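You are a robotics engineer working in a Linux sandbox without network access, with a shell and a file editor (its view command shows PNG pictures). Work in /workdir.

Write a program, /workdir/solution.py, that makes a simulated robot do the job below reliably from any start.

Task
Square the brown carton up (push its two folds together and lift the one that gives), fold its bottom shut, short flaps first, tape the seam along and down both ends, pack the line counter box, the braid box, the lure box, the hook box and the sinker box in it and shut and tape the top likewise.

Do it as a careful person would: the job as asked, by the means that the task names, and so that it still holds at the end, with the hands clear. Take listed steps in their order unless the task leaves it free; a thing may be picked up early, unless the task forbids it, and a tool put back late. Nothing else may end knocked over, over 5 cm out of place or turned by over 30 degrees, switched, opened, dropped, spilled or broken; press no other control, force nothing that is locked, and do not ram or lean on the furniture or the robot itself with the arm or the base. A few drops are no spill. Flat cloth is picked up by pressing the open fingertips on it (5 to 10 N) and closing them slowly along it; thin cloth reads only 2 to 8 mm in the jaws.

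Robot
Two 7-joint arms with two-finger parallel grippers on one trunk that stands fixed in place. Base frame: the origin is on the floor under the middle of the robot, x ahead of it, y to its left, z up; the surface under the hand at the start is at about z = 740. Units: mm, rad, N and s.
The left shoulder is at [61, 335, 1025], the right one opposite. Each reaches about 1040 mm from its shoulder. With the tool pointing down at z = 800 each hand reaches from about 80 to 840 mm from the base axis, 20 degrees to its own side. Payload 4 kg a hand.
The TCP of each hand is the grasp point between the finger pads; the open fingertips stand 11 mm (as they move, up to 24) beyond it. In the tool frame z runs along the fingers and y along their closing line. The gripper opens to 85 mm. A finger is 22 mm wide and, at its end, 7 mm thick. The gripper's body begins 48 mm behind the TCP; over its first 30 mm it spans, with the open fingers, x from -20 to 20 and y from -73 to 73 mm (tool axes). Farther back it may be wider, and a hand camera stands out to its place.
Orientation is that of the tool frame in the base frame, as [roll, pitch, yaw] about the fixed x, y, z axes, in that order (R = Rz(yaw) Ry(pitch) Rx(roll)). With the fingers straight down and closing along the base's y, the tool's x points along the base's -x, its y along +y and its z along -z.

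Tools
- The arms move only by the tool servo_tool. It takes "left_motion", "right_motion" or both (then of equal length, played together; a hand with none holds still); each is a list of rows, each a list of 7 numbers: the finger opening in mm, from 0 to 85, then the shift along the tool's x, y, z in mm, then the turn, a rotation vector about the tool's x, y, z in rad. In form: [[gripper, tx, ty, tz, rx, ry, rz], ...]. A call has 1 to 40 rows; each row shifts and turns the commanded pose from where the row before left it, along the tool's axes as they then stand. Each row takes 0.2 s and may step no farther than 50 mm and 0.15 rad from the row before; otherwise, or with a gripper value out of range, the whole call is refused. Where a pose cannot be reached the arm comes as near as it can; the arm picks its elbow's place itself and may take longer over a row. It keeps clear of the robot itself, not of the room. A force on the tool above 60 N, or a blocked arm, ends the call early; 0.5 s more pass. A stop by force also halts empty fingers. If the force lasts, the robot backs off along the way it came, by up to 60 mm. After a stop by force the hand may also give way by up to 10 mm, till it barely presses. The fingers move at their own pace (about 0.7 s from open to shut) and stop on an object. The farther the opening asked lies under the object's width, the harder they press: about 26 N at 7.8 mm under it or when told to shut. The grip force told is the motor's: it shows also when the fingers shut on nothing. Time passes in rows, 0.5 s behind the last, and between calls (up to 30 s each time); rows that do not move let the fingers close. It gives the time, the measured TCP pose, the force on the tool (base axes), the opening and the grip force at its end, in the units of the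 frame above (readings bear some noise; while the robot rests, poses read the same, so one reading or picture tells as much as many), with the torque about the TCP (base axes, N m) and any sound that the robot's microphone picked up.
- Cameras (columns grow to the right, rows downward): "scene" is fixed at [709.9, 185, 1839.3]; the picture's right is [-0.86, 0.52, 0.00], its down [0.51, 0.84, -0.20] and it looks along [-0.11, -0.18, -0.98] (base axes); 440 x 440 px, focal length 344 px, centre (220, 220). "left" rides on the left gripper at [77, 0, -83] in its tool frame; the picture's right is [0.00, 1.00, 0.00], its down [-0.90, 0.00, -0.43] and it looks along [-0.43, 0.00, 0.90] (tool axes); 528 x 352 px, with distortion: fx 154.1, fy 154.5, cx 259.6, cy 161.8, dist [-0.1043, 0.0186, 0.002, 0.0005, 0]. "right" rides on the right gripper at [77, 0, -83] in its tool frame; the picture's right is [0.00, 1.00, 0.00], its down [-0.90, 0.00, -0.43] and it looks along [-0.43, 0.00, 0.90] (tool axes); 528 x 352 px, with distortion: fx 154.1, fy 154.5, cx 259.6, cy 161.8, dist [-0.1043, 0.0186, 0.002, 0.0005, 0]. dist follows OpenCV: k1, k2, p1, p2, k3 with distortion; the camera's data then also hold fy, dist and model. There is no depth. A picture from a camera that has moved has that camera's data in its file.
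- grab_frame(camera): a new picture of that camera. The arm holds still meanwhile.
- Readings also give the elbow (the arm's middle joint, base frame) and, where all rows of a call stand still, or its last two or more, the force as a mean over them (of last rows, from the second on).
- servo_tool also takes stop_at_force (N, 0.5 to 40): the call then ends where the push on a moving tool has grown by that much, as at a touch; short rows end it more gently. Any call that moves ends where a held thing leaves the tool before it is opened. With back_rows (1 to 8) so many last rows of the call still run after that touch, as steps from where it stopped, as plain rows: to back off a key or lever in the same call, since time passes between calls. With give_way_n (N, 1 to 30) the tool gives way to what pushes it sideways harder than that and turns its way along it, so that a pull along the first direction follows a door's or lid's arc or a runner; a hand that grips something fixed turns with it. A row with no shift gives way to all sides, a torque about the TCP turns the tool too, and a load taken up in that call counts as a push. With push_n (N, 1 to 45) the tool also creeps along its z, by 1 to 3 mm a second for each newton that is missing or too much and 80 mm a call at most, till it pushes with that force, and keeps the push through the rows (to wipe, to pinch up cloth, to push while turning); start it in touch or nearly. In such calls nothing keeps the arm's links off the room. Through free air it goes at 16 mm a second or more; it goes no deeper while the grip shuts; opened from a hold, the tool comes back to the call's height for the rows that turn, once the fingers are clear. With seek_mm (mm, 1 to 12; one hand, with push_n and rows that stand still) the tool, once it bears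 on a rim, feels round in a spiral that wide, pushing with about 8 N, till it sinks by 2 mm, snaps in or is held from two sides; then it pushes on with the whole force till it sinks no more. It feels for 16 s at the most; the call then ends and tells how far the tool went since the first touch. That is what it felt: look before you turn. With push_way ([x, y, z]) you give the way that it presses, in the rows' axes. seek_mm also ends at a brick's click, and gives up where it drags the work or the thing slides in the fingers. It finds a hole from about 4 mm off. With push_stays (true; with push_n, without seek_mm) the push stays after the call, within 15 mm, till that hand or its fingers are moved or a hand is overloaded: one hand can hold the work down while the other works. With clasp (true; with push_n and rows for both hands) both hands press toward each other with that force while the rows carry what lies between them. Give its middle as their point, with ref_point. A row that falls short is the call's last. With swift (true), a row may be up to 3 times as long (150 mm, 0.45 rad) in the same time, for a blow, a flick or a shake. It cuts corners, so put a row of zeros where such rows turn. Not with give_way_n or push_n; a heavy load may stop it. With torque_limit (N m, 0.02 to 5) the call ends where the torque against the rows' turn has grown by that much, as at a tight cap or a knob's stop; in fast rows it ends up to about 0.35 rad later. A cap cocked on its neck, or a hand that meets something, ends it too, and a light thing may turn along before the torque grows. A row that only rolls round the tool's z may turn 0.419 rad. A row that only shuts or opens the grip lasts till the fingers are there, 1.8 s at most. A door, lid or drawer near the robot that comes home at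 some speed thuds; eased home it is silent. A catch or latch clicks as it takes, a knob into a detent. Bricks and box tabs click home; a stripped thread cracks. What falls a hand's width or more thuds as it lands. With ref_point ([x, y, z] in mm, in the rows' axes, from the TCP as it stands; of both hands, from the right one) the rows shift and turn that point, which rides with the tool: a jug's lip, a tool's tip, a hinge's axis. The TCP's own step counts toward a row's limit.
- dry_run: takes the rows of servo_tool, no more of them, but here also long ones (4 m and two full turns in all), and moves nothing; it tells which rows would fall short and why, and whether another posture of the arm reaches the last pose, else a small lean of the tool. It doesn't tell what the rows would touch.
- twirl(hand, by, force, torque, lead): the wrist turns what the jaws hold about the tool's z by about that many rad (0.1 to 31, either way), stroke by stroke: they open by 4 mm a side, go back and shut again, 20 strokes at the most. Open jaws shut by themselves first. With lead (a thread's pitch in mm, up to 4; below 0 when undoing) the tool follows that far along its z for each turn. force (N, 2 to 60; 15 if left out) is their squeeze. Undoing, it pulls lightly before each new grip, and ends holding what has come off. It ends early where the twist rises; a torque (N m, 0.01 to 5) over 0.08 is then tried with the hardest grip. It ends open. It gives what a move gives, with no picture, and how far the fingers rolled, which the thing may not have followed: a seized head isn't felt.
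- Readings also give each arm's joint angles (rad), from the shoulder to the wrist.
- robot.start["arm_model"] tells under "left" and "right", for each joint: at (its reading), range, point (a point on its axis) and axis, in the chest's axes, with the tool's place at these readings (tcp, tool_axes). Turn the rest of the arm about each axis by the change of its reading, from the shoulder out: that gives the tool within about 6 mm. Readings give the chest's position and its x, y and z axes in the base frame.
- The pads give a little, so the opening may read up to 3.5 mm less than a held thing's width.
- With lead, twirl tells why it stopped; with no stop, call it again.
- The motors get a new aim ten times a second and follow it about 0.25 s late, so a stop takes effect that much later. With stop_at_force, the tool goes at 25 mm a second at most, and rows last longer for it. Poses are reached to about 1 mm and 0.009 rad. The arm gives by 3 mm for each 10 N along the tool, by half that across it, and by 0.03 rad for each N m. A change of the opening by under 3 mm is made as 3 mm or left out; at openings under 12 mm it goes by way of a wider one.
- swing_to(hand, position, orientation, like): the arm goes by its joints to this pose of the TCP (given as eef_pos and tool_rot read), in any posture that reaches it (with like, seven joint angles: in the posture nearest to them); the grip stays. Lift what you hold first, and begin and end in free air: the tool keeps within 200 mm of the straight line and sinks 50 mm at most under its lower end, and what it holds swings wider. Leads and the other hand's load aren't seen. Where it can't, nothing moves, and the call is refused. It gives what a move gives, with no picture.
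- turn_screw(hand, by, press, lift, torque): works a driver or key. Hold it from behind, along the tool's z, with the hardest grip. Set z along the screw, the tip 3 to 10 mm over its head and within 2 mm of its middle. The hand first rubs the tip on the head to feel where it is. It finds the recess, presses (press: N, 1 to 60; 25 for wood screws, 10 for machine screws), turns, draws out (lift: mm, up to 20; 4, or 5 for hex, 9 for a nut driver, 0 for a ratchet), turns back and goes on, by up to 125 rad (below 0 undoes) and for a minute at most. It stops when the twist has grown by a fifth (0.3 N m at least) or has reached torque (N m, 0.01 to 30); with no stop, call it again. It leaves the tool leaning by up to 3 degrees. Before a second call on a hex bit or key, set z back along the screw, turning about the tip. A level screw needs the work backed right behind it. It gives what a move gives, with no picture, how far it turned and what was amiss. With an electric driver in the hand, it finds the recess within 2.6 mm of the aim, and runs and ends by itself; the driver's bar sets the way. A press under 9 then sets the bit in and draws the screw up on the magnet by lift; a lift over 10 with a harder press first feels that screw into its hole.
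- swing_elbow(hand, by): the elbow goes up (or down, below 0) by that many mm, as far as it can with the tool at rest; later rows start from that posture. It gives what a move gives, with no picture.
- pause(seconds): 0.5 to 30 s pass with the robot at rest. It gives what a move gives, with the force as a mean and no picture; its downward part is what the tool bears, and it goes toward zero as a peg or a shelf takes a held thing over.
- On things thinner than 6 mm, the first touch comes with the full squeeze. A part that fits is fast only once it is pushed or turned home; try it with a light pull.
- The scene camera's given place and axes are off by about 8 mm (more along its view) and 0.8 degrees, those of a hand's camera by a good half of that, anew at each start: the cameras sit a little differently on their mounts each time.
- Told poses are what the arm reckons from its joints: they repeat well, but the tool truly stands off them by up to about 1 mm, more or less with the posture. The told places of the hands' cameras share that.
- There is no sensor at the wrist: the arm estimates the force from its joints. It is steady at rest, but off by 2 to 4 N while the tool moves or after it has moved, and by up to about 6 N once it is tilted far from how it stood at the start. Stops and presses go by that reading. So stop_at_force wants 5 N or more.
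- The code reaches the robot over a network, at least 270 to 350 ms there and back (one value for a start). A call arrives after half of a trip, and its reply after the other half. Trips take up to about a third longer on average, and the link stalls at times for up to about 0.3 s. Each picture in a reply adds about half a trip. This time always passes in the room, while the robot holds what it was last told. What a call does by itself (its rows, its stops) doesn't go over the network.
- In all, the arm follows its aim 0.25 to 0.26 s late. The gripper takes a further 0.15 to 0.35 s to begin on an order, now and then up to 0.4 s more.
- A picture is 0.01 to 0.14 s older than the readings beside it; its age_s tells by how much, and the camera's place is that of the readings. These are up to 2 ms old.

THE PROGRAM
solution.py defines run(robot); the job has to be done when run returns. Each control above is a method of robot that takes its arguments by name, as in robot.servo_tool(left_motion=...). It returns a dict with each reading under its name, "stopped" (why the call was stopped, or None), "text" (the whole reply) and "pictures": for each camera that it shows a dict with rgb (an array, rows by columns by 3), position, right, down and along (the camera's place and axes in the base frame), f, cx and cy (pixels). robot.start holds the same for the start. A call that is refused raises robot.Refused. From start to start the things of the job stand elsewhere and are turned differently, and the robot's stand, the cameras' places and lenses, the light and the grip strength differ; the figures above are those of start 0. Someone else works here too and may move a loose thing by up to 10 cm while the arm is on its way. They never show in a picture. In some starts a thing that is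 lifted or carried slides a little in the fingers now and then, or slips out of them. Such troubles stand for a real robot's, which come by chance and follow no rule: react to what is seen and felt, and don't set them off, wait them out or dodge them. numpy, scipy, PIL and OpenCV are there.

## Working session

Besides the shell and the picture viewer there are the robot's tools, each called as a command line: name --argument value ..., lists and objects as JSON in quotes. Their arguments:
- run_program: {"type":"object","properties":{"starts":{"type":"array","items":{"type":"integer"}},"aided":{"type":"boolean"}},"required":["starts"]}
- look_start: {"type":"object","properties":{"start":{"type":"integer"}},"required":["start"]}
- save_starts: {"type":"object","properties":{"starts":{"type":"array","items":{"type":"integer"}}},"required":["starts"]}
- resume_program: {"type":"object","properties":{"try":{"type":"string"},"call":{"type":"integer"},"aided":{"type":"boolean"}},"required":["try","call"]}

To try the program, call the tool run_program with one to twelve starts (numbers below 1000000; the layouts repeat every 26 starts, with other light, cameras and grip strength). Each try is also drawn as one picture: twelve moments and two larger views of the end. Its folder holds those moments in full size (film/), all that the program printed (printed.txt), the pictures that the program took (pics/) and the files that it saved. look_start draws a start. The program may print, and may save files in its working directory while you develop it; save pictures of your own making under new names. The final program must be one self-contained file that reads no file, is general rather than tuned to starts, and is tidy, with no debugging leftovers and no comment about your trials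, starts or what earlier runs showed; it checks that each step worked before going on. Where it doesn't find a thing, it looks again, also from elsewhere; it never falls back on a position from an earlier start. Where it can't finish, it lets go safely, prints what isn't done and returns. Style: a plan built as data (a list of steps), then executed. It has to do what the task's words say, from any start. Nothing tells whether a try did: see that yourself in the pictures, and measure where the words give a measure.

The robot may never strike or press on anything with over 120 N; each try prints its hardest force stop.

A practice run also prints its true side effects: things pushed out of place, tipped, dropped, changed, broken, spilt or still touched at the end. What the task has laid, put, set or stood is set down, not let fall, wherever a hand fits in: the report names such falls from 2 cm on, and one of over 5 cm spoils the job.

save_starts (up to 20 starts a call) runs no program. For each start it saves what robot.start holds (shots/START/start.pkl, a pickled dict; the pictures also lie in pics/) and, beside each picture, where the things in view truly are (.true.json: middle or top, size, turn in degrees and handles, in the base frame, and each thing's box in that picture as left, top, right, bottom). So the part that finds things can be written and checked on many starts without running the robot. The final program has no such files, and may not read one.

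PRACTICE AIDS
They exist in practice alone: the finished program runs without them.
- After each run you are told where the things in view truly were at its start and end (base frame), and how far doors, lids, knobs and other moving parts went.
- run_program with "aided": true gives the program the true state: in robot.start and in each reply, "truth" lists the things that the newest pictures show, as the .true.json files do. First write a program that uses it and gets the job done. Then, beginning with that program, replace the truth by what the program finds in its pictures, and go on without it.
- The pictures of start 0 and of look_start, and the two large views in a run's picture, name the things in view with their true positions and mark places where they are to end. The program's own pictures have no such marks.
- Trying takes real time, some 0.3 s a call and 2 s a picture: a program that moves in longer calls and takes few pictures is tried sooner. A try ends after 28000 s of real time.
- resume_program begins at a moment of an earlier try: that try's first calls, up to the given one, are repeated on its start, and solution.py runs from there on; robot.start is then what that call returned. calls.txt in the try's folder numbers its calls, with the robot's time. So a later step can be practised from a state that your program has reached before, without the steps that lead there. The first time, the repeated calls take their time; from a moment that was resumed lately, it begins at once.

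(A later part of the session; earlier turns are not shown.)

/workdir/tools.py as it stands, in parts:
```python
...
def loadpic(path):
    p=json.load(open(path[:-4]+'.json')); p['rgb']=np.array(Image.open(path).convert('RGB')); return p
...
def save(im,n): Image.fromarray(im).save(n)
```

```bash
cd /workdir && ls dev runs runs/025_start4/pics && wc -l dev/*.py
```

```text
dev:
core.py
e1.py
e10.py
e11.py
e12.py
e13.py
e14.py
e15.py
e16.py
e17.py
e18.py
e2.py
e3.py
e4.py
e5.py
e6.py
e7.py
e8.py
e9.py
gun.py
mot0.py
sq.py

runs:
002_start1
004_start4
005_start4
006_start4
007_start4
008_start3
009_start3
010_start20
010_start23
010_start3
010_start4
010_start5
010_start9
011_start4
012_start3
012_start4
013_start3
014_start4
015_start4
016_start4
017_start4
018_start4
019_start4
020_start4
021_start4
022_start4
023_start4
024_start4
025_start4

runs/025_start4/pics:
218_scene.json
218_scene.png
221_left.json
221_left.png
225_left.json
225_left.png
227_left.json
227_left.png
234_scene.json
234_scene.png
236_scene.json
236_scene.png
238_scene.json
238_scene.png
240_scene.json
240_scene.png
243_scene.json
243_scene.png
245_scene.json
245_scene.png
   87 dev/core.py
    9 dev/e1.py
   16 dev/e10.py
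   18 dev/e11.py
   16 dev/e12.py
   18 dev/e13.py
   17 dev/e14.py
   16 dev/e15.py
   18 dev/e16.py
    5 dev/e17.py
   29 dev/e18.py
   24 dev/e2.py
   31 dev/e3.py
   24 dev/e4.py
   22 dev/e5.py
   24 dev/e6.py
   31 dev/e7.py
   42 dev/e8.py
   34 dev/e9.py
    8 dev/gun.py
  110 dev/mot0.py
   31 dev/sq.py
  630 total
```

```bash
cd /workdir && cat dev/core.py dev/mot0.py build.sh
```

```text
import re
import numpy as np
import cv2
from scipy.spatial.transform import Rotation as Ro
np.set_printoptions(precision=2, suppress=True, linewidth=160)
X, Y, Z = np.eye(3)
def vec(*a): return np.array(a, float)
def unit(v):
    v = np.asarray(v, float); return v / np.linalg.norm(v)
def rot(axis, deg):
    return Ro.from_rotvec(unit(axis) * np.radians(deg)).as_matrix()
def rotvec(R): return cv2.Rodrigues(R)[0].ravel()
def expm(v): return cv2.Rodrigues(np.asarray(v, float))[0]
def frame(z, x=None, y=None):
    z = unit(z)
    if x is None: x = np.cross(y, z)
    x = unit(np.asarray(x, float) - z * (np.asarray(x, float) @ z))
    return np.column_stack([x, np.cross(z, x), z])
def T(p, R=np.eye(3)):
    M = np.eye(4); M[:3, :3] = R; M[:3, 3] = p; return M
def inv(M): return T(-M[:3, :3].T @ M[:3, 3], M[:3, :3].T)
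def ap(M, p): return np.asarray(p, float) @ M[:3, :3].T + M[:3, 3]
def shifted(M, d): return T(M[:3, 3] + d, M[:3, :3])
def between(A, B, s):
    return T(A[:3, 3] + s * (B[:3, 3] - A[:3, 3]), A[:3, :3] @ expm(s * rotvec(A[:3, :3].T @ B[:3, :3])))
def gap(A, B):
    return np.linalg.norm(B[:3, 3] - A[:3, 3]), np.linalg.norm(rotvec(A[:3, :3].T @ B[:3, :3]))

class Kin:
    def __init__(self, start, hand):
        m = start['arm_model'][hand]
        C = T(start['chest position'], np.array(start['chest axes']).T)
        self.at = np.array(m['at']); self.lo, self.hi = np.array(m['range']).T
        self.P = ap(C, m['point'])
        self.A = np.array([C[:3, :3] @ unit(a) for a in m['axis']])
        u, _, vt = np.linalg.svd(np.array(m['tool_axes']).T)
        self.tool = C @ T(m['tcp'], u @ vt)
    def fk(self, q):
        R, t = np.eye(3), np.zeros(3); P, A = np.empty((7, 3)), np.empty((7, 3))
        for i in range(7):
            P[i] = R @ self.P[i] + t; A[i] = R @ self.A[i]
            R = R @ expm(self.A[i] * (q[i] - self.at[i])); t = P[i] - R @ self.P[i]
        return T(t, R) @ self.tool, P, A
    def ik(self, M, q, n=40, margin=0.03, null=0.0):
        q = np.array(q, float)
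        for k in range(n):
            F, P, A = self.fk(q)
            e = np.r_[(M[:3, 3] - F[:3, 3]) / 300, rotvec(M[:3, :3] @ F[:3, :3].T)]
            if np.linalg.norm(e) < 1e-3 and (not null or k > 8): break
            J = np.vstack([np.cross(A, F[:3, 3] - P).T / 300, A.T])
            for _ in range(2):
                Jp = J.T @ np.linalg.inv(J @ J.T + 1e-3 * np.eye(6)); d = Jp @ e
                if null:
                    u = (q - (self.lo + self.hi) / 2) / ((self.hi - self.lo) / 2); u[3] = 0
                    g = -null * u ** 5; d += g - Jp @ (J @ g)
                stuck = ((q + d > self.hi - margin) & (q >= self.hi - margin - 1e-6)) | ((q + d < self.lo + margin) & (q <= self.lo + margin + 1e-6))
                if not stuck.any(): break
                J = J * ~stuck
            q = np.clip(q + d * min(1, 0.4 / (np.abs(d).max() + 1e-9)), self.lo + margin, self.hi - margin)
        return q, np.linalg.norm(e) * 300
    def postures(self, M, n=24, seed=0):
        rng = np.random.default_rng(seed); out = []
        for _ in range(n):
            q0 = rng.uniform(self.lo, self.hi) * [0.4, 1, 0.45, 1, 0.8, 0.8, 0.8]; q0[1] = rng.uniform(0.3, 1.3); q0[3] = 1.2
            q, e = self.ik(M, q0, 60, null=0.1)
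            if e < 2 and q[1] > -0.3: out.append(q)
        return out
    def room(self, q):
        d = np.minimum(q - self.lo, self.hi - q); return d.min()
    def follow(self, path, q):
        """Least room to the joints' ends along a path; below 0 where it is out of reach."""
        worst, A = 1.0, path[0]
        for B in path:
            d, a = gap(A, B); n = int(max(1, np.ceil(max(d / 80, a / 0.35))))
            for i in range(n):
                q, e = self.ik(between(A, B, (i + 1) / n), q, 14)
                if e > 2: return -e / 300, q
                worst = min(worst, self.room(q))
            A = B
        return worst, q
    def best(self, path, now):
        out = (-9, None)
        for q in self.postures(path[0], 16):
            room = self.follow(path, q)[0]
            score = room if room < 0 else min(room, 0.4) + max(0, self.fk(q)[1][3][2] - 900) / 800 + 0.1 / (1 + np.abs(q - now).max())
            if score > out[0]: out = (score, q)
        return out
class Bot:
    def __init__(self, robot):
        self.robot = robot; self.kin = {h: Kin(robot.start, h) for h in ('left', 'right')} if 'arm_model' in robot.start else {h: Kin(START0, h) for h in ('left', 'right')}
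        self.r = robot.start if 'left_eef_pos' in robot.start else robot.pause(seconds=0.5)
        self.cmd = {h: self.pose(h) for h in self.kin}
        self.grip = {h: (85 if self.r[h + '_grip_width'] > 80 else self.r[h + '_grip_width'] if self.r[h+'_gripper_force']<5 else 0) for h in self.kin}
    def pose(self, h): return T(self.r[h + '_eef_pos'], Ro.from_euler('xyz', self.r[h + '_tool_rot']).as_matrix())
    def q(self, h): return np.array(self.r[h + '_joint angles'])
    def force(self, h): return np.array(self.r[h + '_force'])
    def swing(self, h, path, like=None):
        path = path if isinstance(path, list) else [path]; M = path[0]
        if like is None:
            score, like = self.kin[h].best(path, self.q(h))
            if score < 0: print('POOR POSTURE', h, M[:3, 3].round(0), round(score, 2))
            if like is None: return False
        try:
            self.r = self.robot.swing_to(hand=h, position=M[:3, 3].tolist(), orientation=Ro.from_matrix(M[:3, :3]).as_euler('xyz').tolist(), like=[float(v) for v in like])
        except self.robot.Refused as e:
            print('REFUSED', e); return False
        if self.r['stopped']: print('SWING', self.r['stopped']); self.cmd[h] = self.pose(h); return False
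        self.cmd[h] = M.copy(); return True
    def go(self, left=None, right=None, v=30, w=0.12, gl=None, gr=None, hold=0, tag='', **kw):
        way = {h: (p if isinstance(p, list) else [p]) for h, p in (('left', left), ('right', right)) if p is not None}
        n = max([len(p) for p in way.values()] + [1])
        for h, g in (('left', gl), ('right', gr)):
            if g is not None:
                self.grip[h] = g; way.setdefault(h, [self.cmd[h]])
        way = {h: p + [p[-1]] * (n - len(p)) for h, p in way.items()}
        dense = {h: [self.cmd[h]] for h in way}
        for k in range(n):
            m = int(max(1, *[np.ceil(max(g[0] / v, g[1] / w) - 1e-6) for g in [gap(dense[h][-1], way[h][k]) for h in way]]))
            for h in way:
                A = dense[h][-1]; dense[h] += [between(A, way[h][k], (i + 1) / m) for i in range(m)]
        todo = {h: dense[h][1:] + [dense[h][-1]] * hold for h in way}
        while True:
            rows = {}
            for h in way:
                ps = [self.cmd[h]] + todo[h][:40]
                rows[h + '_motion'] = [[float(x) for x in (self.grip[h], *D[:3, 3], *rotvec(D[:3, :3]))] for D in (inv(A) @ B for A, B in zip(ps, ps[1:]))]
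            self.r = self.robot.servo_tool(**rows, **kw)
            short = [k[:5] + str(self.r[k]) for k in self.r if 'reach' in k]; stop = self.r['stopped']
            done = len(ps) - 1
            for h in way: self.cmd[h] = self.pose(h) if stop or short or 'push_n' in kw or 'give_way_n' in kw else todo[h][done - 1]
            if stop and 'left the tool' in stop and not short:
                done = max(0, int(re.search(r'row (\d+)', stop).group(1)) - 1); print('(lt)', end='')
                todo = {h: [between(self.cmd[h], todo[h][done], s) for s in (0.34, 0.67)] + todo[h][done:] for h in way}; continue
            todo = {h: p[done:] for h, p in todo.items()}
            if stop or short or not todo[h]: break
        if tag or short or stop:
            print(tag, 't', self.r['time_s'], (stop or '')[:70], short or '', *[f"{h[0]}: p {self.pose(h)[:3,3].round(0)} e {(self.pose(h)[:3,3]-dense[h][-1][:3,3]).round(1)} F {self.force(h)} g {self.r[h+'_grip_width']}" for h in way], [self.r[k] for k in self.r if 'sound' in k or 'hear' in k] or '')
        return not (stop or short)
    def pic(self, c):
        self.last = self.robot.grab_frame(camera=c); return self.last['pictures'][c]
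    def truth(self, c='scene'):
        self.pic(c); return {t['name'].replace('brown carton ', ''): t for t in self.last['truth']}
    def state(self, tag='', c='scene', full=False):
        t = self.truth(c)
        s = ' '.join(f"{''.join(w[0] for w in k.split())}={v['now']:.0f}" for k, v in sorted(t.items()) if 'now' in v)
        i = t.get('inside', {})
        print(tag, s, 'in', i.get('top'), i.get('yaw'))
        if full:
            for k, v in sorted(t.items()):
                if 'now' in v: print('   ', k, v['centre'], v['pivot'], v['axis'])
        return t
def flat_frame(t):
    i = t['inside']; a = np.radians(i['yaw'] + 180); ex = vec(np.cos(a), np.sin(a), 0); ey = np.cross(Z, ex)
    o = np.array(i['top']) - 260 * ex - 44 * ey; o[2] = 740
    return T(o, np.column_stack([ex, ey, Z]))
def tipat(p, R, local=(0, 0, 24)): return T(np.asarray(p, float) - R @ np.asarray(local, float), R)
def model_points(al):
    a = np.radians(al); w = vec(-np.cos(a), 0, np.sin(a)); o = vec(np.sin(a), 0, np.cos(a)); P = {}
    for nm, c, h in (('front', vec(110, 0, -2), 51), ('back', vec(110, 0, 2) + 150 * w, 51), ('right', 75 * w - 2 * o, 47), ('left', vec(220, 0, 0) + 75 * w + 2 * o, 47)):
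        P[nm + ' bottom flap'] = c + h * Y; P[nm + ' top flap'] = c - h * Y
    P['right wall'] = vec(0, 0, 0); P['back wall'] = 150 * w; P['left wall'] = 150 * w + 220 * X
    return P
def truth_carton(b, cams=('scene',)):
    t = {}
    for c in cams: t.update(b.truth(c))
    al = [t[k]['now'] if k != 'back wall' else 180 - t[k]['now'] for k in t if k.endswith('wall')]
    al = al[0] if al else b.alpha
    b.alpha = al
    P = model_points(al); A, B = [], []
    for k in P:
        if k in t:
            A.append(P[k]); B.append(t[k]['pivot'])
    A, B = np.array(A), np.array(B)
    u, _, vt = np.linalg.svd((B - B.mean(0)).T @ (A - A.mean(0))); R = u @ np.diag([1, 1, np.linalg.det(u @ vt)]) @ vt
    F = T(B.mean(0) - R @ A.mean(0), R)
    fl = {k[0] + k.split()[1][0]: t[k]['now'] for k in sorted(t) if k.endswith('flap')}
    return F, al, fl, np.abs(ap(F, A) - B).max()
def show(b, tag, cams=('scene',)):
    F, al, fl, e = truth_carton(b, cams)
    print(tag, 'c', ap(F, model_points(al)['left wall'] / 2).round(0), 'ex', F[:3, 0].round(2), 'ey', F[:3, 1].round(2), 'al', al, ' '.join(f'{k}={v:.0f}' for k, v in fl.items() if abs(v) > 1), '' if e < 3 else f'fit {e:.0f}')
    return F, al

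def tip(g): return 24 - 57 * (1 - np.sqrt(1 - (g / 114 - 0.11) ** 2))
def sd(a): return np.sin(np.radians(a))
def cd(a): return np.cos(np.radians(a))
def touch(p, n, R, g=0):
    return tipat(np.asarray(p) + n * (11 * abs(n @ R[:, 0]) + (g / 2 + 7) * abs(n @ R[:, 1])), R, (0, 0, tip(g)))
def work_frame(b, tag='', cams=('scene',)):
    F, al = show(b, tag, cams); K = F @ T(model_points(al)['left wall'] / 2)
    ex = K[:3, 0].copy(); ex[2] = 0; ex = unit(ex) * np.sign(ex[1] + 0.3 * ex[0])
    return T(K[:3, 3], np.column_stack([ex, np.cross(Z, ex), Z]))
def on_flap(o, beta, r):
    h = o * 112 + 47 * Z if abs(o[0]) > 0.5 else o * 77 + 51 * Z
    n = cd(beta) * o + sd(beta) * Z
    return h + r * (cd(beta) * Z - sd(beta) * o) + 2 * n, n
def eye(at, to, up=Z):
    R = frame(np.asarray(to, float) - at, x=up); return tipat(at, R, (77, 0, -83))
#!/bin/bash
# usage: build.sh exp.py
cd /workdir
{ cat dev/core.py; python3 - <<'P'
import pickle
d=pickle.load(open('/workdir/shots/0/start.pkl','rb'))
print('START0 =',{k:d[k] for k in ('arm_model','chest position','chest axes')})
P
cat dev/mot0.py "$@"; } > solution.py
python3 -m py_compile solution.py
```

```bash
cd /workdir && for f in sq e12 e13 e14 gun e15 e16 e18; do echo "#### $f"; cat dev/$f.py; done; cat tools.py mont.py; python3 mont.py v/a.png 3 1 runs/025_start4/pics/*left.png
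```

```text
#### sq
def square(b,top=137):
    F,al=show(b,'start'); C=F@T((-150,0,-4))
    def near(x,z,lean=0,y=0): return C@tipat((x,y,z),rot(Y,-lean)@frame(-Z,x=X),(11,0,20))
    def far(x,z,lean=0): return C@tipat((x,0,z),rot(Y,lean)@frame(-Z,x=X),(-11,0,20))
    def fr(s): print(s,*[f"{h[0]} F {(C[:3,:3].T@b.r[h+'_force']).round(0)}" for h in ('left','right')],end=' ')
    b.go(gl=50,gr=50,hold=2)
    b.swing('left',[far(385,150),far(378,3),far(230,6,18)]); b.swing('right',[near(-8,150),near(-6,3)])
    b.go(left=far(378,3),right=near(-6,3))
    b.go(left=far(366,3),right=near(10,3),v=4)
    b.go(left=far(366,23),right=near(12,23),v=4)
    b.go(left=far(354,23),right=near(24,23),v=2,hold=2); fr('pop'); show(b,'pop')
    def arc(A): b.go(left=[far(10+224+150*cd(a),6,max(0,a-62)) for a in A],right=[near(8,150*sd(a)-8) for a in A],v=8,hold=2)
    arc([25,35,45,55,65,78]); fr('78'); show(b,'78')
    arc([60,45,35,25]); b.go(right=[near(0,70),near(0,160)])
    F,al=show(b,'rest'); C=F@T((-150,0,-4))
    g,ph=55,25
    R=frame((sd(ph),0,-cd(ph)),x=-Y)
    sgn=np.sign(R[0,1])
    def cage(a,depth=0,back=0):
        z=8+150*sd(a)-g*sd(ph)-depth
        x=150-4/sd(a)-(z-4)/np.tan(np.radians(a)) if a>90-ph else 147-150*cd(a)+(4+150*sd(a)-z)*np.tan(np.radians(ph))
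        return C@tipat((x-back,0,z),R,(0,-sgn*g/2,tip(g)))
    b.go(gr=g,right=cage(al,-60,15)); b.go(right=cage(al,-3,10),left=far(376,6))
    sh=lambda a: 150*(cd(al)-cd(a))
    A=list(np.linspace(al,90,8))
    b.go(right=[cage(a,-1,sh(a)) for a in A],left=[far(372-sh(a),6,max(0,a-68)) for a in A],v=8,hold=2); fr('c90'); show(b,'')
    b.go(right=[cage(90,6,sh(90))],v=3,hold=2); fr('press'); F,a1=show(b,''); C=F@T((-150,0,-4))
    b.go(left=[far(390,6,22),far(470,20,5),far(500,200)],hold=2); fr('off'); show(b,'')
    b.go(right=[cage(95,5),cage(100,4),cage(110,2),cage(120,1),cage(top,1)],v=6,hold=2); fr('top'); show(b,'')
    b.go(right=[cage(a,-4) for a in (120,110,100,90)]+[cage(90,-10,10),cage(90,-80,20)],v=10)
    return show(b,'rest')
#### e12
def run(robot):
    b=Bot(robot)
    F,al=show(b,'start')
    K=F@T((110,0,75))
    b.go(right=shifted(b.cmd['right'],(-50,-150,60)),gl=50)
    R=frame((-sd(30),-cd(30),0),x=-X)
    H=T((0,103,77),R)
    W=T((600,110,740+128),rot(Z,85)@rot(X,90))
    path=[K@H@T((0,0,-90)),K@H,shifted(K@H,(0,0,100)),shifted(between(K,W,0.5),(0,0,90))@H,shifted(W@H,(0,0,40)),W@H]
    if not b.swing('left',[shifted(path[0],(0,60,100))]+path): return
    b.go(left=[shifted(path[0],(0,60,0))]+path[:2],hold=1); b.go(gl=0,hold=4,tag='pinch')
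    b.go(left=shifted(K@H,(0,0,70)),v=15,hold=2); show(b,'up')
    b.go(left=[shifted(between(K,W,s),(0,0,90-60*s))@H for s in (0.25,0.5,0.75,1)],v=20,w=0.08,hold=2); show(b,'hang')
    b.go(left=shifted(W@H,(0,0,0)),v=6,hold=2,tag='down'); show(b,'down')
    b.go(gl=40,hold=4); b.go(left=W@H@T((0,0,-100))); show(b,'stand')
    b.state('end',full=True)
#### e13
def run(robot):
    b=Bot(robot)
    W=work_frame(b,'start')
    def fr(s): print(s,*[f"{h[0]} F {(W[:3,:3].T@b.r[h+'_force']).round(0)}" for h in ('left','right')],end=' ')
    def short(s,beta,off=0):
        o=s*X; lam=np.interp(beta,[0,90,135],[40,25,15]); R=frame(-sd(lam)*o-cd(lam)*Z,x=o)
        p,n=on_flap(o,beta,60); return W@touch(p+off*n,n,R)
    b.go(gl=0,gr=0,hold=2)
    for h,s in (('right',-1),('left',1)):
        b.swing(h,[shifted(short(s,0,40),(0,0,120)),short(s,0,20),short(s,90),short(s,135)])
    b.go(left=[short(1,0,30),short(1,0,5)],right=[short(-1,0,30),short(-1,0,5)])
    for B in ([10,20,30],[45,60],[75,90],[105,120],[128,135]):
        b.go(left=[short(1,a) for a in B],right=[short(-1,a) for a in B],v=8,hold=2); fr(B[-1]); show(b,'')
    b.r=robot.pause(seconds=10); fr('held')
    B=[120,100,80]
    b.go(left=[short(1,a,3) for a in B],right=[short(-1,a,3) for a in B],v=10)
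    b.go(left=shifted(short(1,70,3),(0,0,110)),right=shifted(short(-1,70,3),(0,0,110)),v=15)
    W=work_frame(b,'free')
#### e14
def run(robot):
    b=Bot(robot); b.grip={'left':0,'right':0}
    W=work_frame(b,'start')
    def fr(s): print(s,*[f"{h[0]} F {(W[:3,:3].T@b.r[h+'_force']).round(1)}" for h in ('left','right')],end=' ')
    def long(s,beta,off=0):
        o=-s*Y; lam=35; R=frame(-sd(lam)*s*X-cd(lam)*Z,x=s*X)
        p,n=on_flap(o,beta,58); return W@touch(p+off*n+s*X*np.interp(beta,[30,80],[-3,15]),n,R)
    def both(B,off=0,up=0,**k): b.go(left=[shifted(long(1,a,off),up*Z) for a in B],right=[shifted(long(-1,a,off),up*Z) for a in B],**k)
    both([0],20,60); both([0],12); fr('free')
    for B in ([0,10,20,30],[45,60],[75,85],[90],[94],[98]):
        both(B,v=8,hold=2); fr(B[-1]); show(b,'')
    both([93],v=8)
    for k in range(3):
        b.r=robot.pause(seconds=30); fr('held'); b.r=robot.pause(seconds=30); fr('held')
        both([80,65,50,35],3,v=10); show(b,'rel')
        if k<2: both([50,65,80,93],v=10)
    both([35],3,100)
#### gun
phi=45
HG=T((-55,-16,-1),frame((sd(phi),0,-cd(phi)),x=Z))
def gun_at(W,x,z,th,y=0):
    uu=-X*cd(th)-Z*sd(th); nn=-X*sd(th)+Z*cd(th)
    return W@T((x,y,z),np.column_stack([uu,nn,np.cross(uu,nn)]))@T((-140,45.5,0))@HG
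def bar(W,x,z,y=-22,t=20):
    R=frame(-cd(t)*Y-sd(t)*Z,x=Z); return W@tipat((x,y,z),R,(-11,0,24))
def extra(b): return [l for l in b.r['text'].split('\n') if not l.startswith(('left','right','chest','time','stops'))]
#### e15
def run(robot):
    b=Bot(robot); b.grip={'left':0,'right':0}
    W=work_frame(b,'start')
    g=vec(937,182,769); a=np.radians(-47); u=vec(np.cos(a),np.sin(a),0); n=np.cross(Z,u)
    M=T(g,np.column_stack([u,n,Z]))@HG
    b.go(left=shifted(b.cmd['left'],(50,150,50)),gl=60)
    b.swing('right',[bar(W,40,190),bar(W,40,53),bar(W,40,100,200),bar(W,-80,53)])
    b.go(right=[bar(W,40,110)]); b.go(right=bar(W,40,50),v=8,hold=2,tag='bar'); show(b,'bar')
    b.swing('left',[shifted(M@T((0,0,-100)),(0,0,160)),M])
    b.go(left=[shifted(M@T((0,0,-100)),(0,0,30)),M@T((0,0,-60))])
    b.go(left=M,v=15,hold=2)
    b.go(gl=0,hold=5,tag='shut')
    b.go(left=[shifted(M,(-30,0,100)),shifted(M,(-120,150,330))],v=20,tag='lift')
    path=[gun_at(W,150,200,88),gun_at(W,-160,200,88),gun_at(W,-160,-5,88),gun_at(W,-100,65,88),gun_at(W,100,65,40),gun_at(W,126,-10,35),gun_at(W,126,-10,75)]
    b.swing('left',path)
    b.go(left=path[1:3],hold=2,tag='ready'); b.pic('right'); b.pic('left'); b.pic('scene')
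#### e16
def run(robot):
    b=Bot(robot); b.grip={'left':0,'right':0}
    W=T((593,117,866),rot(Z,97))
    def rep(s):
        print(s,ap(inv(W)@b.pose('left')@inv(HG),(140,-45.5,0)).round(0),'F',(W[:3,:3].T@b.force('left')).round(0),'R',(W[:3,:3].T@b.force('right')).round(0),extra(b) or '')
    def mv(x,z,th,v=6,**k): b.go(left=gun_at(W,x,z,th),v=v,hold=2,**k); rep((x,z,th))
    b.go(right=bar(W,40,46,-26,17),v=4,hold=2); rep('bar')
    W=work_frame(b,'bar')
    mv(-135,-5,88); mv(-115,-5,88); mv(-115,50,88)
    mv(-118,62,88); mv(-112,68,88); mv(-102,66,88); mv(-95,60,88); mv(-70,60,88); show(b,'')
    b.go(right=[bar(W,40,70,-22,17),bar(W,40,75,110,17)]); rep('off'); show(b,'')
    mv(0,60,65,10); mv(80,60,40,10); W=work_frame(b,'')
    b.go(right=[bar(W,-60,75,110),bar(W,-60,70,0)]); b.go(right=bar(W,-60,44,-2),v=4,hold=2); rep('hold'); show(b,'')
    mv(110,60,38); mv(119,59,36); mv(123,54,35); mv(121,45,35); mv(119,30,35); mv(119,0,35); b.pic('left')
    for th in (45,55,62,70,80): mv(120,0,th)
    b.pic('left'); show(b,'')
    mv(140,0,80); mv(190,20,80); b.pic('left')
    b.go(right=[bar(W,-60,75,0),bar(W,-60,130,130)]); b.pic('right'); show(b,'')
#### e18
def run(robot):
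    b=Bot(robot); b.grip={'left':0,'right':0}
    g=vec(937,182,769); a=np.radians(-47); u=vec(np.cos(a),np.sin(a),0); n=np.cross(Z,u)
    M=T(g,np.column_stack([u,n,Z]))@HG
    b.go(left=shifted(b.cmd['left'],(0,100,80)),right=shifted(b.cmd['right'],(0,-200,60)))
    b.go(left=[shifted(M,(-100,100,250)),shifted(M,(0,0,60))]); b.go(left=shifted(M,(0,0,0)),v=8,hold=2,tag='down')
    b.go(gl=60,hold=4); b.go(left=[M@T((0,0,-70)),shifted(M@T((0,0,-70)),(-80,80,200))],gl=60)
    W=work_frame(b,'')
    def hand(s,roll,pitch,off,up=0):
        Rr=rot(X,roll); R=frame(-s*X*cd(pitch)-Z*sd(pitch),x=-Z)
        return shifted(W@T((0,0,0),Rr)@touch(s*X*(114+off),s*X,R,85),up*Z)
    b.go(gl=85,gr=85,hold=1)
    b.swing('left',W@eye(vec(330,-20,150),(114,0,0))); b.pic('left')
    A=T((560,60,1150),frame(-Z,x=X))
    b.go(left=shifted(b.cmd['left'],(0,50,120)))
    b.go(gr=45,hold=1); b.swing('right',A); b.swing('left',eye(vec(590,400,1250),(590,60,1210))); b.pic('left')
    b.go(right=T((560,60,1150),frame(-Z,x=-Y))); b.pic('left')
    b.go(right=T((560,-160,1100),frame(-Z,x=-Y)),gr=85)
    sg=1 if W[0,1]<0 else -1
    for h,s in (('left',1),('right',-1)):
        b.swing(h,[hand(s,0,30,60,120),hand(s,0,30,0)]+[hand(s,k*30,30-k*65/6,0,90) for k in range(7)]+[hand(s,180,-35,0,-73)])
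    def both(L,**k): b.go(left=[hand(1,*a) for a in L],right=[hand(-1,*a) for a in L],**k)
    def fr(s): print(s,*[f"{h[0]} F {(W[:3,:3].T@b.r[h+'_force']).round(0)}" for h in ('left','right')],end=' ')
    both([(0,30,40),(0,30,5)]); both([(0,30,-4)],v=3,hold=2); fr('clasp'); show(b,'')
    both([(0,30,-4,90)],v=15,hold=2); fr('up'); show(b,'')
    both([(k*15,30-k*65/12,-4,90) for k in range(7)],w=0.1,hold=2); fr('90'); show(b,'')
    both([(k*15,30-k*65/12,-4,90) for k in range(7,13)],w=0.1,hold=2); fr('180'); show(b,'')
    both([(180,-35,-4,-50)],v=15); both([(180,-35,-4,-73)],v=5,hold=2); fr('down'); show(b,'')
    both([(180,-35,15,-73),(180,-35,50,0),(180,-35,90,150)],v=20); show(b,'free')
import pickle,json,numpy as np,cv2
from PIL import Image
def start(s): return pickle.load(open(f'shots/{s}/start.pkl','rb'))
def truth(s):
    T={}
    for c in ('scene','left','right'):
        for t in json.load(open(f'shots/{s}/pics/000_{c}.true.json'))['things']: T[t['name']]=t
    return T
def loadpic(path):
    p=json.load(open(path[:-4]+'.json')); p['rgb']=np.array(Image.open(path).convert('RGB')); return p
def proj(p,X):
    X=np.asarray(X,float)-np.asarray(p['position'])
    z=X@np.asarray(p['along']); x=X@np.asarray(p['right'])/z; y=X@np.asarray(p['down'])/z
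    if 'dist' in p:
        k1,k2,p1,p2,k3=p['dist']; r2=x*x+y*y; g=1+k1*r2+k2*r2*r2+k3*r2**3
        x,y=x*g+2*p1*x*y+p2*(r2+2*x*x), y*g+p1*(r2+2*y*y)+2*p2*x*y
    return np.stack([p['cx']+p['f']*x,p['cy']+p.get('fy',p['f'])*y],-1)
def ray(p,uv):
    uv=np.asarray(uv,float)
    xd=(uv[...,0]-p['cx'])/p['f']; yd=(uv[...,1]-p['cy'])/p.get('fy',p['f']); x,y=xd,yd
    if 'dist' in p:
        k1,k2,p1,p2,k3=p['dist']
        for _ in range(30):
            r2=x*x+y*y; g=1+k1*r2+k2*r2*r2+k3*r2**3
            x,y=(xd-2*p1*x*y-p2*(r2+2*x*x))/g,(yd-p1*(r2+2*y*y)-2*p2*x*y)/g
    return np.asarray(p['along'])+x[...,None]*np.asarray(p['right'])+y[...,None]*np.asarray(p['down'])
def hit(p,uv,z):
    d=ray(p,uv); o=np.asarray(p['position']); return o+d*((z-o[2])/d[...,2])[...,None]
def rect(p,o,ex,ey,w,h,res):
    u,v=np.meshgrid((np.arange(int(w/res))+.5)*res-w/2,(np.arange(int(h/res))+.5)*res-h/2)
    X=np.asarray(o)+u[...,None]*np.asarray(ex)+v[...,None]*np.asarray(ey)
    m=(proj(p,X)-0.5).astype(np.float32)
    return cv2.remap(p['rgb'],m[...,0],m[...,1],cv2.INTER_CUBIC)
def top(p,c,z,w,h,res):
    # x up, y left
    return rect(p,[c[0],c[1],z],[0,-1,0],[-1,0,0],w,h,res)
def save(im,n): Image.fromarray(im).save(n)
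import sys,glob,numpy as np,cv2
from PIL import Image
# mont.py out cols scale files...
out,cols,sc=sys.argv[1],int(sys.argv[2]),float(sys.argv[3]); ims=[]
for f in sys.argv[4:]:
    im=np.array(Image.open(f).convert('RGB')); im=cv2.resize(im,None,fx=sc,fy=sc,interpolation=cv2.INTER_CUBIC if sc>1 else cv2.INTER_AREA)
    cv2.putText(im,f.split('/')[-1][:-4],(4,16),0,0.5,(255,255,0),1); ims.append(im)
H=max(i.shape[0] for i in ims);W=max(i.shape[1] for i in ims)
ims=[np.pad(i,((0,H-i.shape[0]),(0,W-i.shape[1]),(0,0))) for i in ims]
while len(ims)%cols: ims.append(ims[0]*0)
Image.fromarray(np.vstack([np.hstack(ims[i:i+cols]) for i in range(0,len(ims),cols)])).save(out)
```

View /workdir/v/a.png

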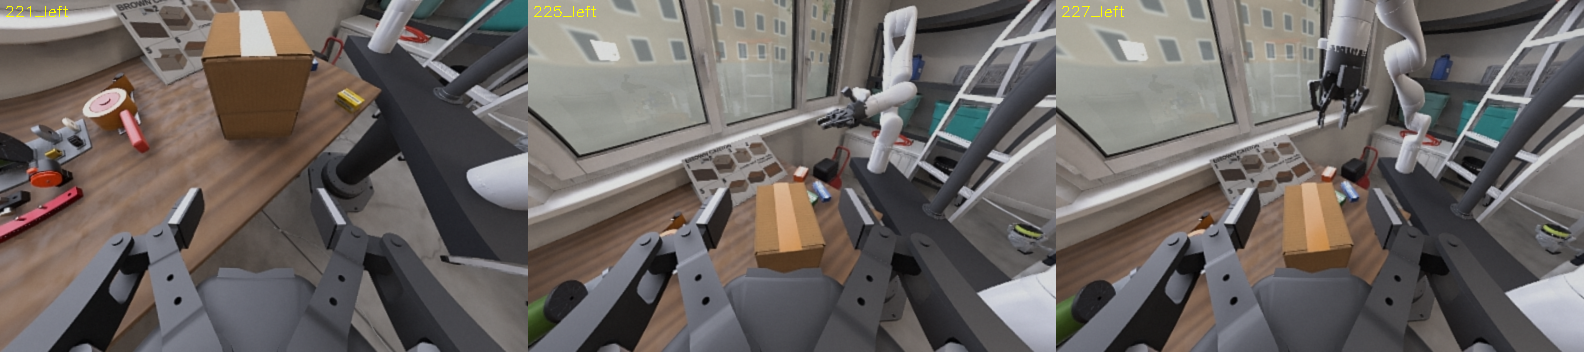

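```bash
cd /workdir && python3 -c "
from tools import *
p=loadpic('runs/025_start4/pics/221_left.png')
im=p['rgb'][0:150,180:340]
save(cv2.resize(im,None,fx=5,fy=5,interpolation=cv2.INTER_CUBIC),'v/a.png')
"; cat runs/025_start4/printed.txt; ls runs/025_start4 runs/025_start4/film
```

```text
down t 615.8   l: p [889. 212. 774.] e [1.5 0.4 6.5] F [-0.7 -0.4  7.8] g 22.1 
 c [594. 119. 866.] ex [-0.13  0.99  0.  ] ey [-0. -0.  1.] al 89.6 bb=90 bt=2 fb=90 lb=90 rb=90 
POOR POSTURE right [ 560.   60. 1150.] -9
 t 642.8  ['rightrow 16 (row 16: joint 6 at its end (1 is at the shoulder); short by 14.0 mm and 0.105 rad)'] r: p [ 547.   37. 1141.] e [-12.9 -23.2  -8.7] F [-1.5 -1.8 -0.4] g 45.1 
clasp l F [3. 1. 3.] r F [-9.  0. -1.]  c [595. 119. 866.] ex [-0.13  0.99  0.  ] ey [ 0. -0.  1.] al 89.6 bb=90 fb=90 lb=90 rb=90 
up l F [ 3. -0.  1.] r F [-7. -2. -2.]  c [596. 118. 956.] ex [-0.13  0.99  0.  ] ey [-0. -0.  1.] al 89.6 bb=90 fb=90 lb=90 rb=90 
90 l F [ 3. -0.  3.] r F [-9. -2. -1.]  c [597. 119. 954.] ex [-0.13  0.99  0.  ] ey [ 0.99  0.13 -0.  ] al 89.6 bb=90 fb=90 lb=90 rb=90 
180 l F [3. 0. 3.] r F [-9.  0. -2.]  c [594. 119. 948.] ex [-0.13  0.99 -0.  ] ey [-0.08 -0.01 -1.  ] al 89.6 bb=90 fb=90 lb=90 rb=90 
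down l F [ 2. -1.  4.] r F [-8. -1.  2.]  c [595. 119. 792.] ex [-0.13  0.99  0.  ] ey [ 0.  0. -1.] al 89.6 bb=90 fb=90 lb=90 rb=90 
free c [595. 119. 792.] ex [-0.13  0.99  0.  ] ey [ 0.  0. -1.] al 89.6 bt=1 lb=90 rb=90 
runs/025_start4:
calls.txt
film
film.png
pics
printed.txt
solution.py

runs/025_start4/film:
00_599s.png
01_622s.png
02_659s.png
03_659s.png
04_680s.png
05_683s.png
06_689s.png
07_694s.png
08_700s.png
09_700s.png
10_704s.png
11_704s.png
```

View /workdir/v/a.png

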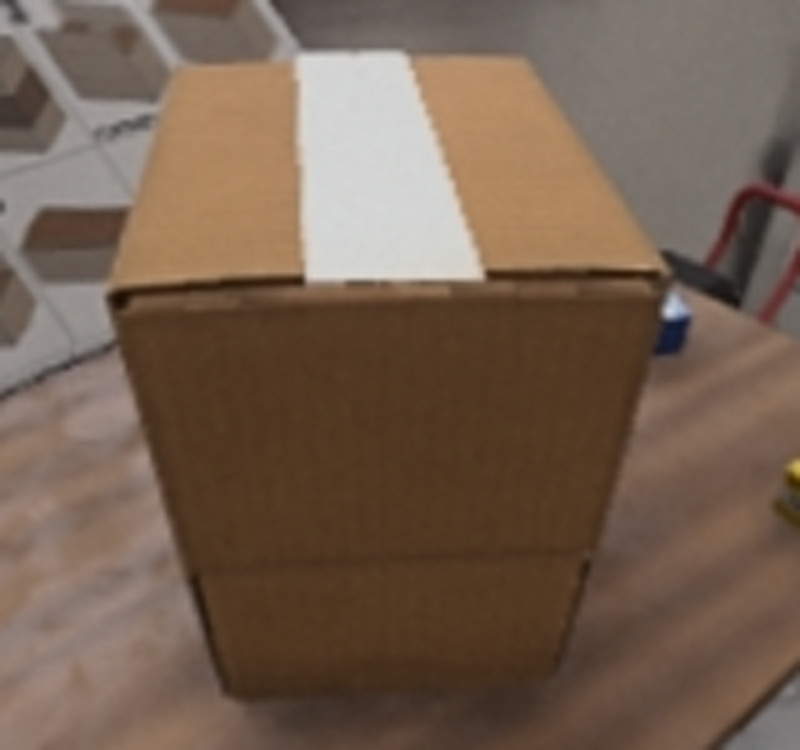

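```bash
cd /workdir && cat runs/022_start4/printed.txt; tail -n +125 runs/022_start4/calls.txt | cut -c1-110 | head -90
```

```text
bar [-163.   -5.   -5.] F [ 0. -1. -0.] R [-3. -2. 13.] 
bar c [592. 116. 866.] ex [-0.13  0.99  0.  ] ey [ 0. -0.  1.] al 89.7 bb=90 fb=84 lb=90 rb=90 
(-135, -5, 88) [-135.   -1.   -6.] F [-1. -1. -1.] R [-2. -1. 13.] 
(-115, -5, 88) [-125.    2.   -5.] F [-4. -1. -3.] R [-1. -1. 14.] 
(-115, 50, 88) [-124.    1.   51.] F [-5. -1. -2.] R [-1. -1. 14.] ['heard: rip, rip']
(-118, 62, 88) [-118.    0.   61.] F [-1. -1. -1.] R [-1. -1. 14.] 
(-112, 68, 88) [-116.    0.   68.] F [-2. -1. -1.] R [-1. -1. 14.] 
(-102, 66, 88) [-110.    0.   67.] F [-4. -1.  2.] R [-1. -1. 14.] 
(-95, 60, 88) [-108.   -1.   65.] F [-5. -1.  5.] R [-1. -1. 14.] ['heard: rip']
(-70, 60, 88) [-70.  -2.  66.] F [-1. -1.  4.] R [ 1.  0. 10.] ['heard: rip']
 c [588. 124. 866.] ex [-0.11  0.99  0.  ] ey [ 0. -0.  1.] al 87.4 bb=90 fb=90 lb=90 rb=90 
off [-69.  -2.  65.] F [ 1. -2.  5.] R [-0. -1. -1.] 
 c [589. 125. 866.] ex [-0.11  0.99  0.  ] ey [ 0. -0.  1.] al 87.4 bb=90 fb=90 lb=90 rb=90 
(0, 60, 65) [-2. -2. 66.] F [-1. -1.  5.] R [ 1. -0. -0.] ['heard: rip, rip']
(80, 60, 40) [77. -2. 66.] F [-1. -1.  8.] R [-0. -1. -0.] ['heard: rip, rip']
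 c [591. 125. 866.] ex [-0.11  0.99  0.  ] ey [ 0. -0.  1.] al 87.4 bb=90 fb=90 lb=90 rb=90 
hold [70. -1. 66.] F [-1. -2.  8.] R [-5.  4. 16.] 
 c [594. 125. 866.] ex [-0.11  0.99 -0.  ] ey [-0.  0.  1.] al 87.4 bb=90 fb=90 lb=90 rb=90 
(110, 60, 38) [108.  -0.  66.] F [-1. -0.  6.] R [-4.  2. 16.] ['heard: rip']
(119, 59, 36) [122.   0.  58.] F [ 2. -1.  3.] R [-4.  2. 16.] 
(123, 54, 35) [127.   1.  51.] F [ 2.  0. -1.] R [-4.  3. 16.] 
(121, 45, 35) [125.   1.  43.] F [ 2. -1. -1.] R [-4.  3. 16.] 
(119, 30, 35) [124.  -0.  27.] F [ 2. -1. -1.] R [-4.  2. 16.] 
(119, 0, 35) [124.   1.  -2.] F [ 1.  1. -1.] R [-4.  3. 16.] 
(120, 0, 45) [123.   1.  -1.] F [ 1. -1. -1.] R [-4.  2. 16.] 
(120, 0, 55) [127.   1.  -1.] F [ 4. -0.  0.] R [-4.  2. 16.] ['heard: snap']
(120, 0, 62) [132.  -2.   2.] F [11. -1.  7.] R [-4.  2. 16.] 
(120, 0, 70) [138.  -3.   6.] F [15. -0. 10.] R [-5.  1. 16.] 
(120, 0, 80) [141.  -5.  13.] F [15. -2. 19.] R [-5.  2. 16.] 
 c [594. 124. 866.] ex [-0.11  0.99 -0.  ] ey [-0.  0.  1.] al 87.5 bb=90 bt=3 fb=90 lb=90 rb=90 
(140, 0, 80) [147.  -3.   8.] F [ 7. -2. 11.] R [-5.  2. 16.] 
(190, 20, 80) [191.   1.  20.] F [-1.  1. -1.] R [-5.  2. 16.] 
 c [591. 124. 866.] ex [-0.11  0.99  0.  ] ey [ 0. -0.  1.] al 87.5 bb=90 fb=90 lb=90 rb=90 
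125 516.8 s servo_tool
126 522.0 s servo_tool
127 528.8 s servo_tool
128 530.7 s servo_tool
129 531.0 s grab_frame
130 533.5 s servo_tool
131 535.5 s servo_tool
132 538.8 s servo_tool
133 540.6 s servo_tool
134 542.3 s servo_tool
135 543.9 s servo_tool
136 545.6 s servo_tool
137 547.9 s servo_tool
138 548.2 s grab_frame
139 550.5 s servo_tool
140 550.8 s grab_frame
141 555.3 s servo_tool
142 562.2 s servo_tool
143 562.5 s grab_frame
144 565.1 s servo_tool
145 567.8 s servo_tool
146 568.1 s grab_frame
147 571.1 s servo_tool
148 573.0 s servo_tool
149 574.7 s servo_tool
150 576.3 s servo_tool
151 578.2 s servo_tool
152 580.5 s servo_tool
153 580.8 s grab_frame
154 583.4 s servo_tool
155 585.9 s servo_tool
156 588.2 s servo_tool
157 590.4 s servo_tool
158 592.8 s servo_tool
159 593.2 s grab_frame
160 593.7 s grab_frame
161 595.9 s servo_tool
162 599.7 s servo_tool
163 600.1 s grab_frame
164 602.7 s servo_tool
165 603.0 s grab_frame
166 603.5 s grab_frame
```

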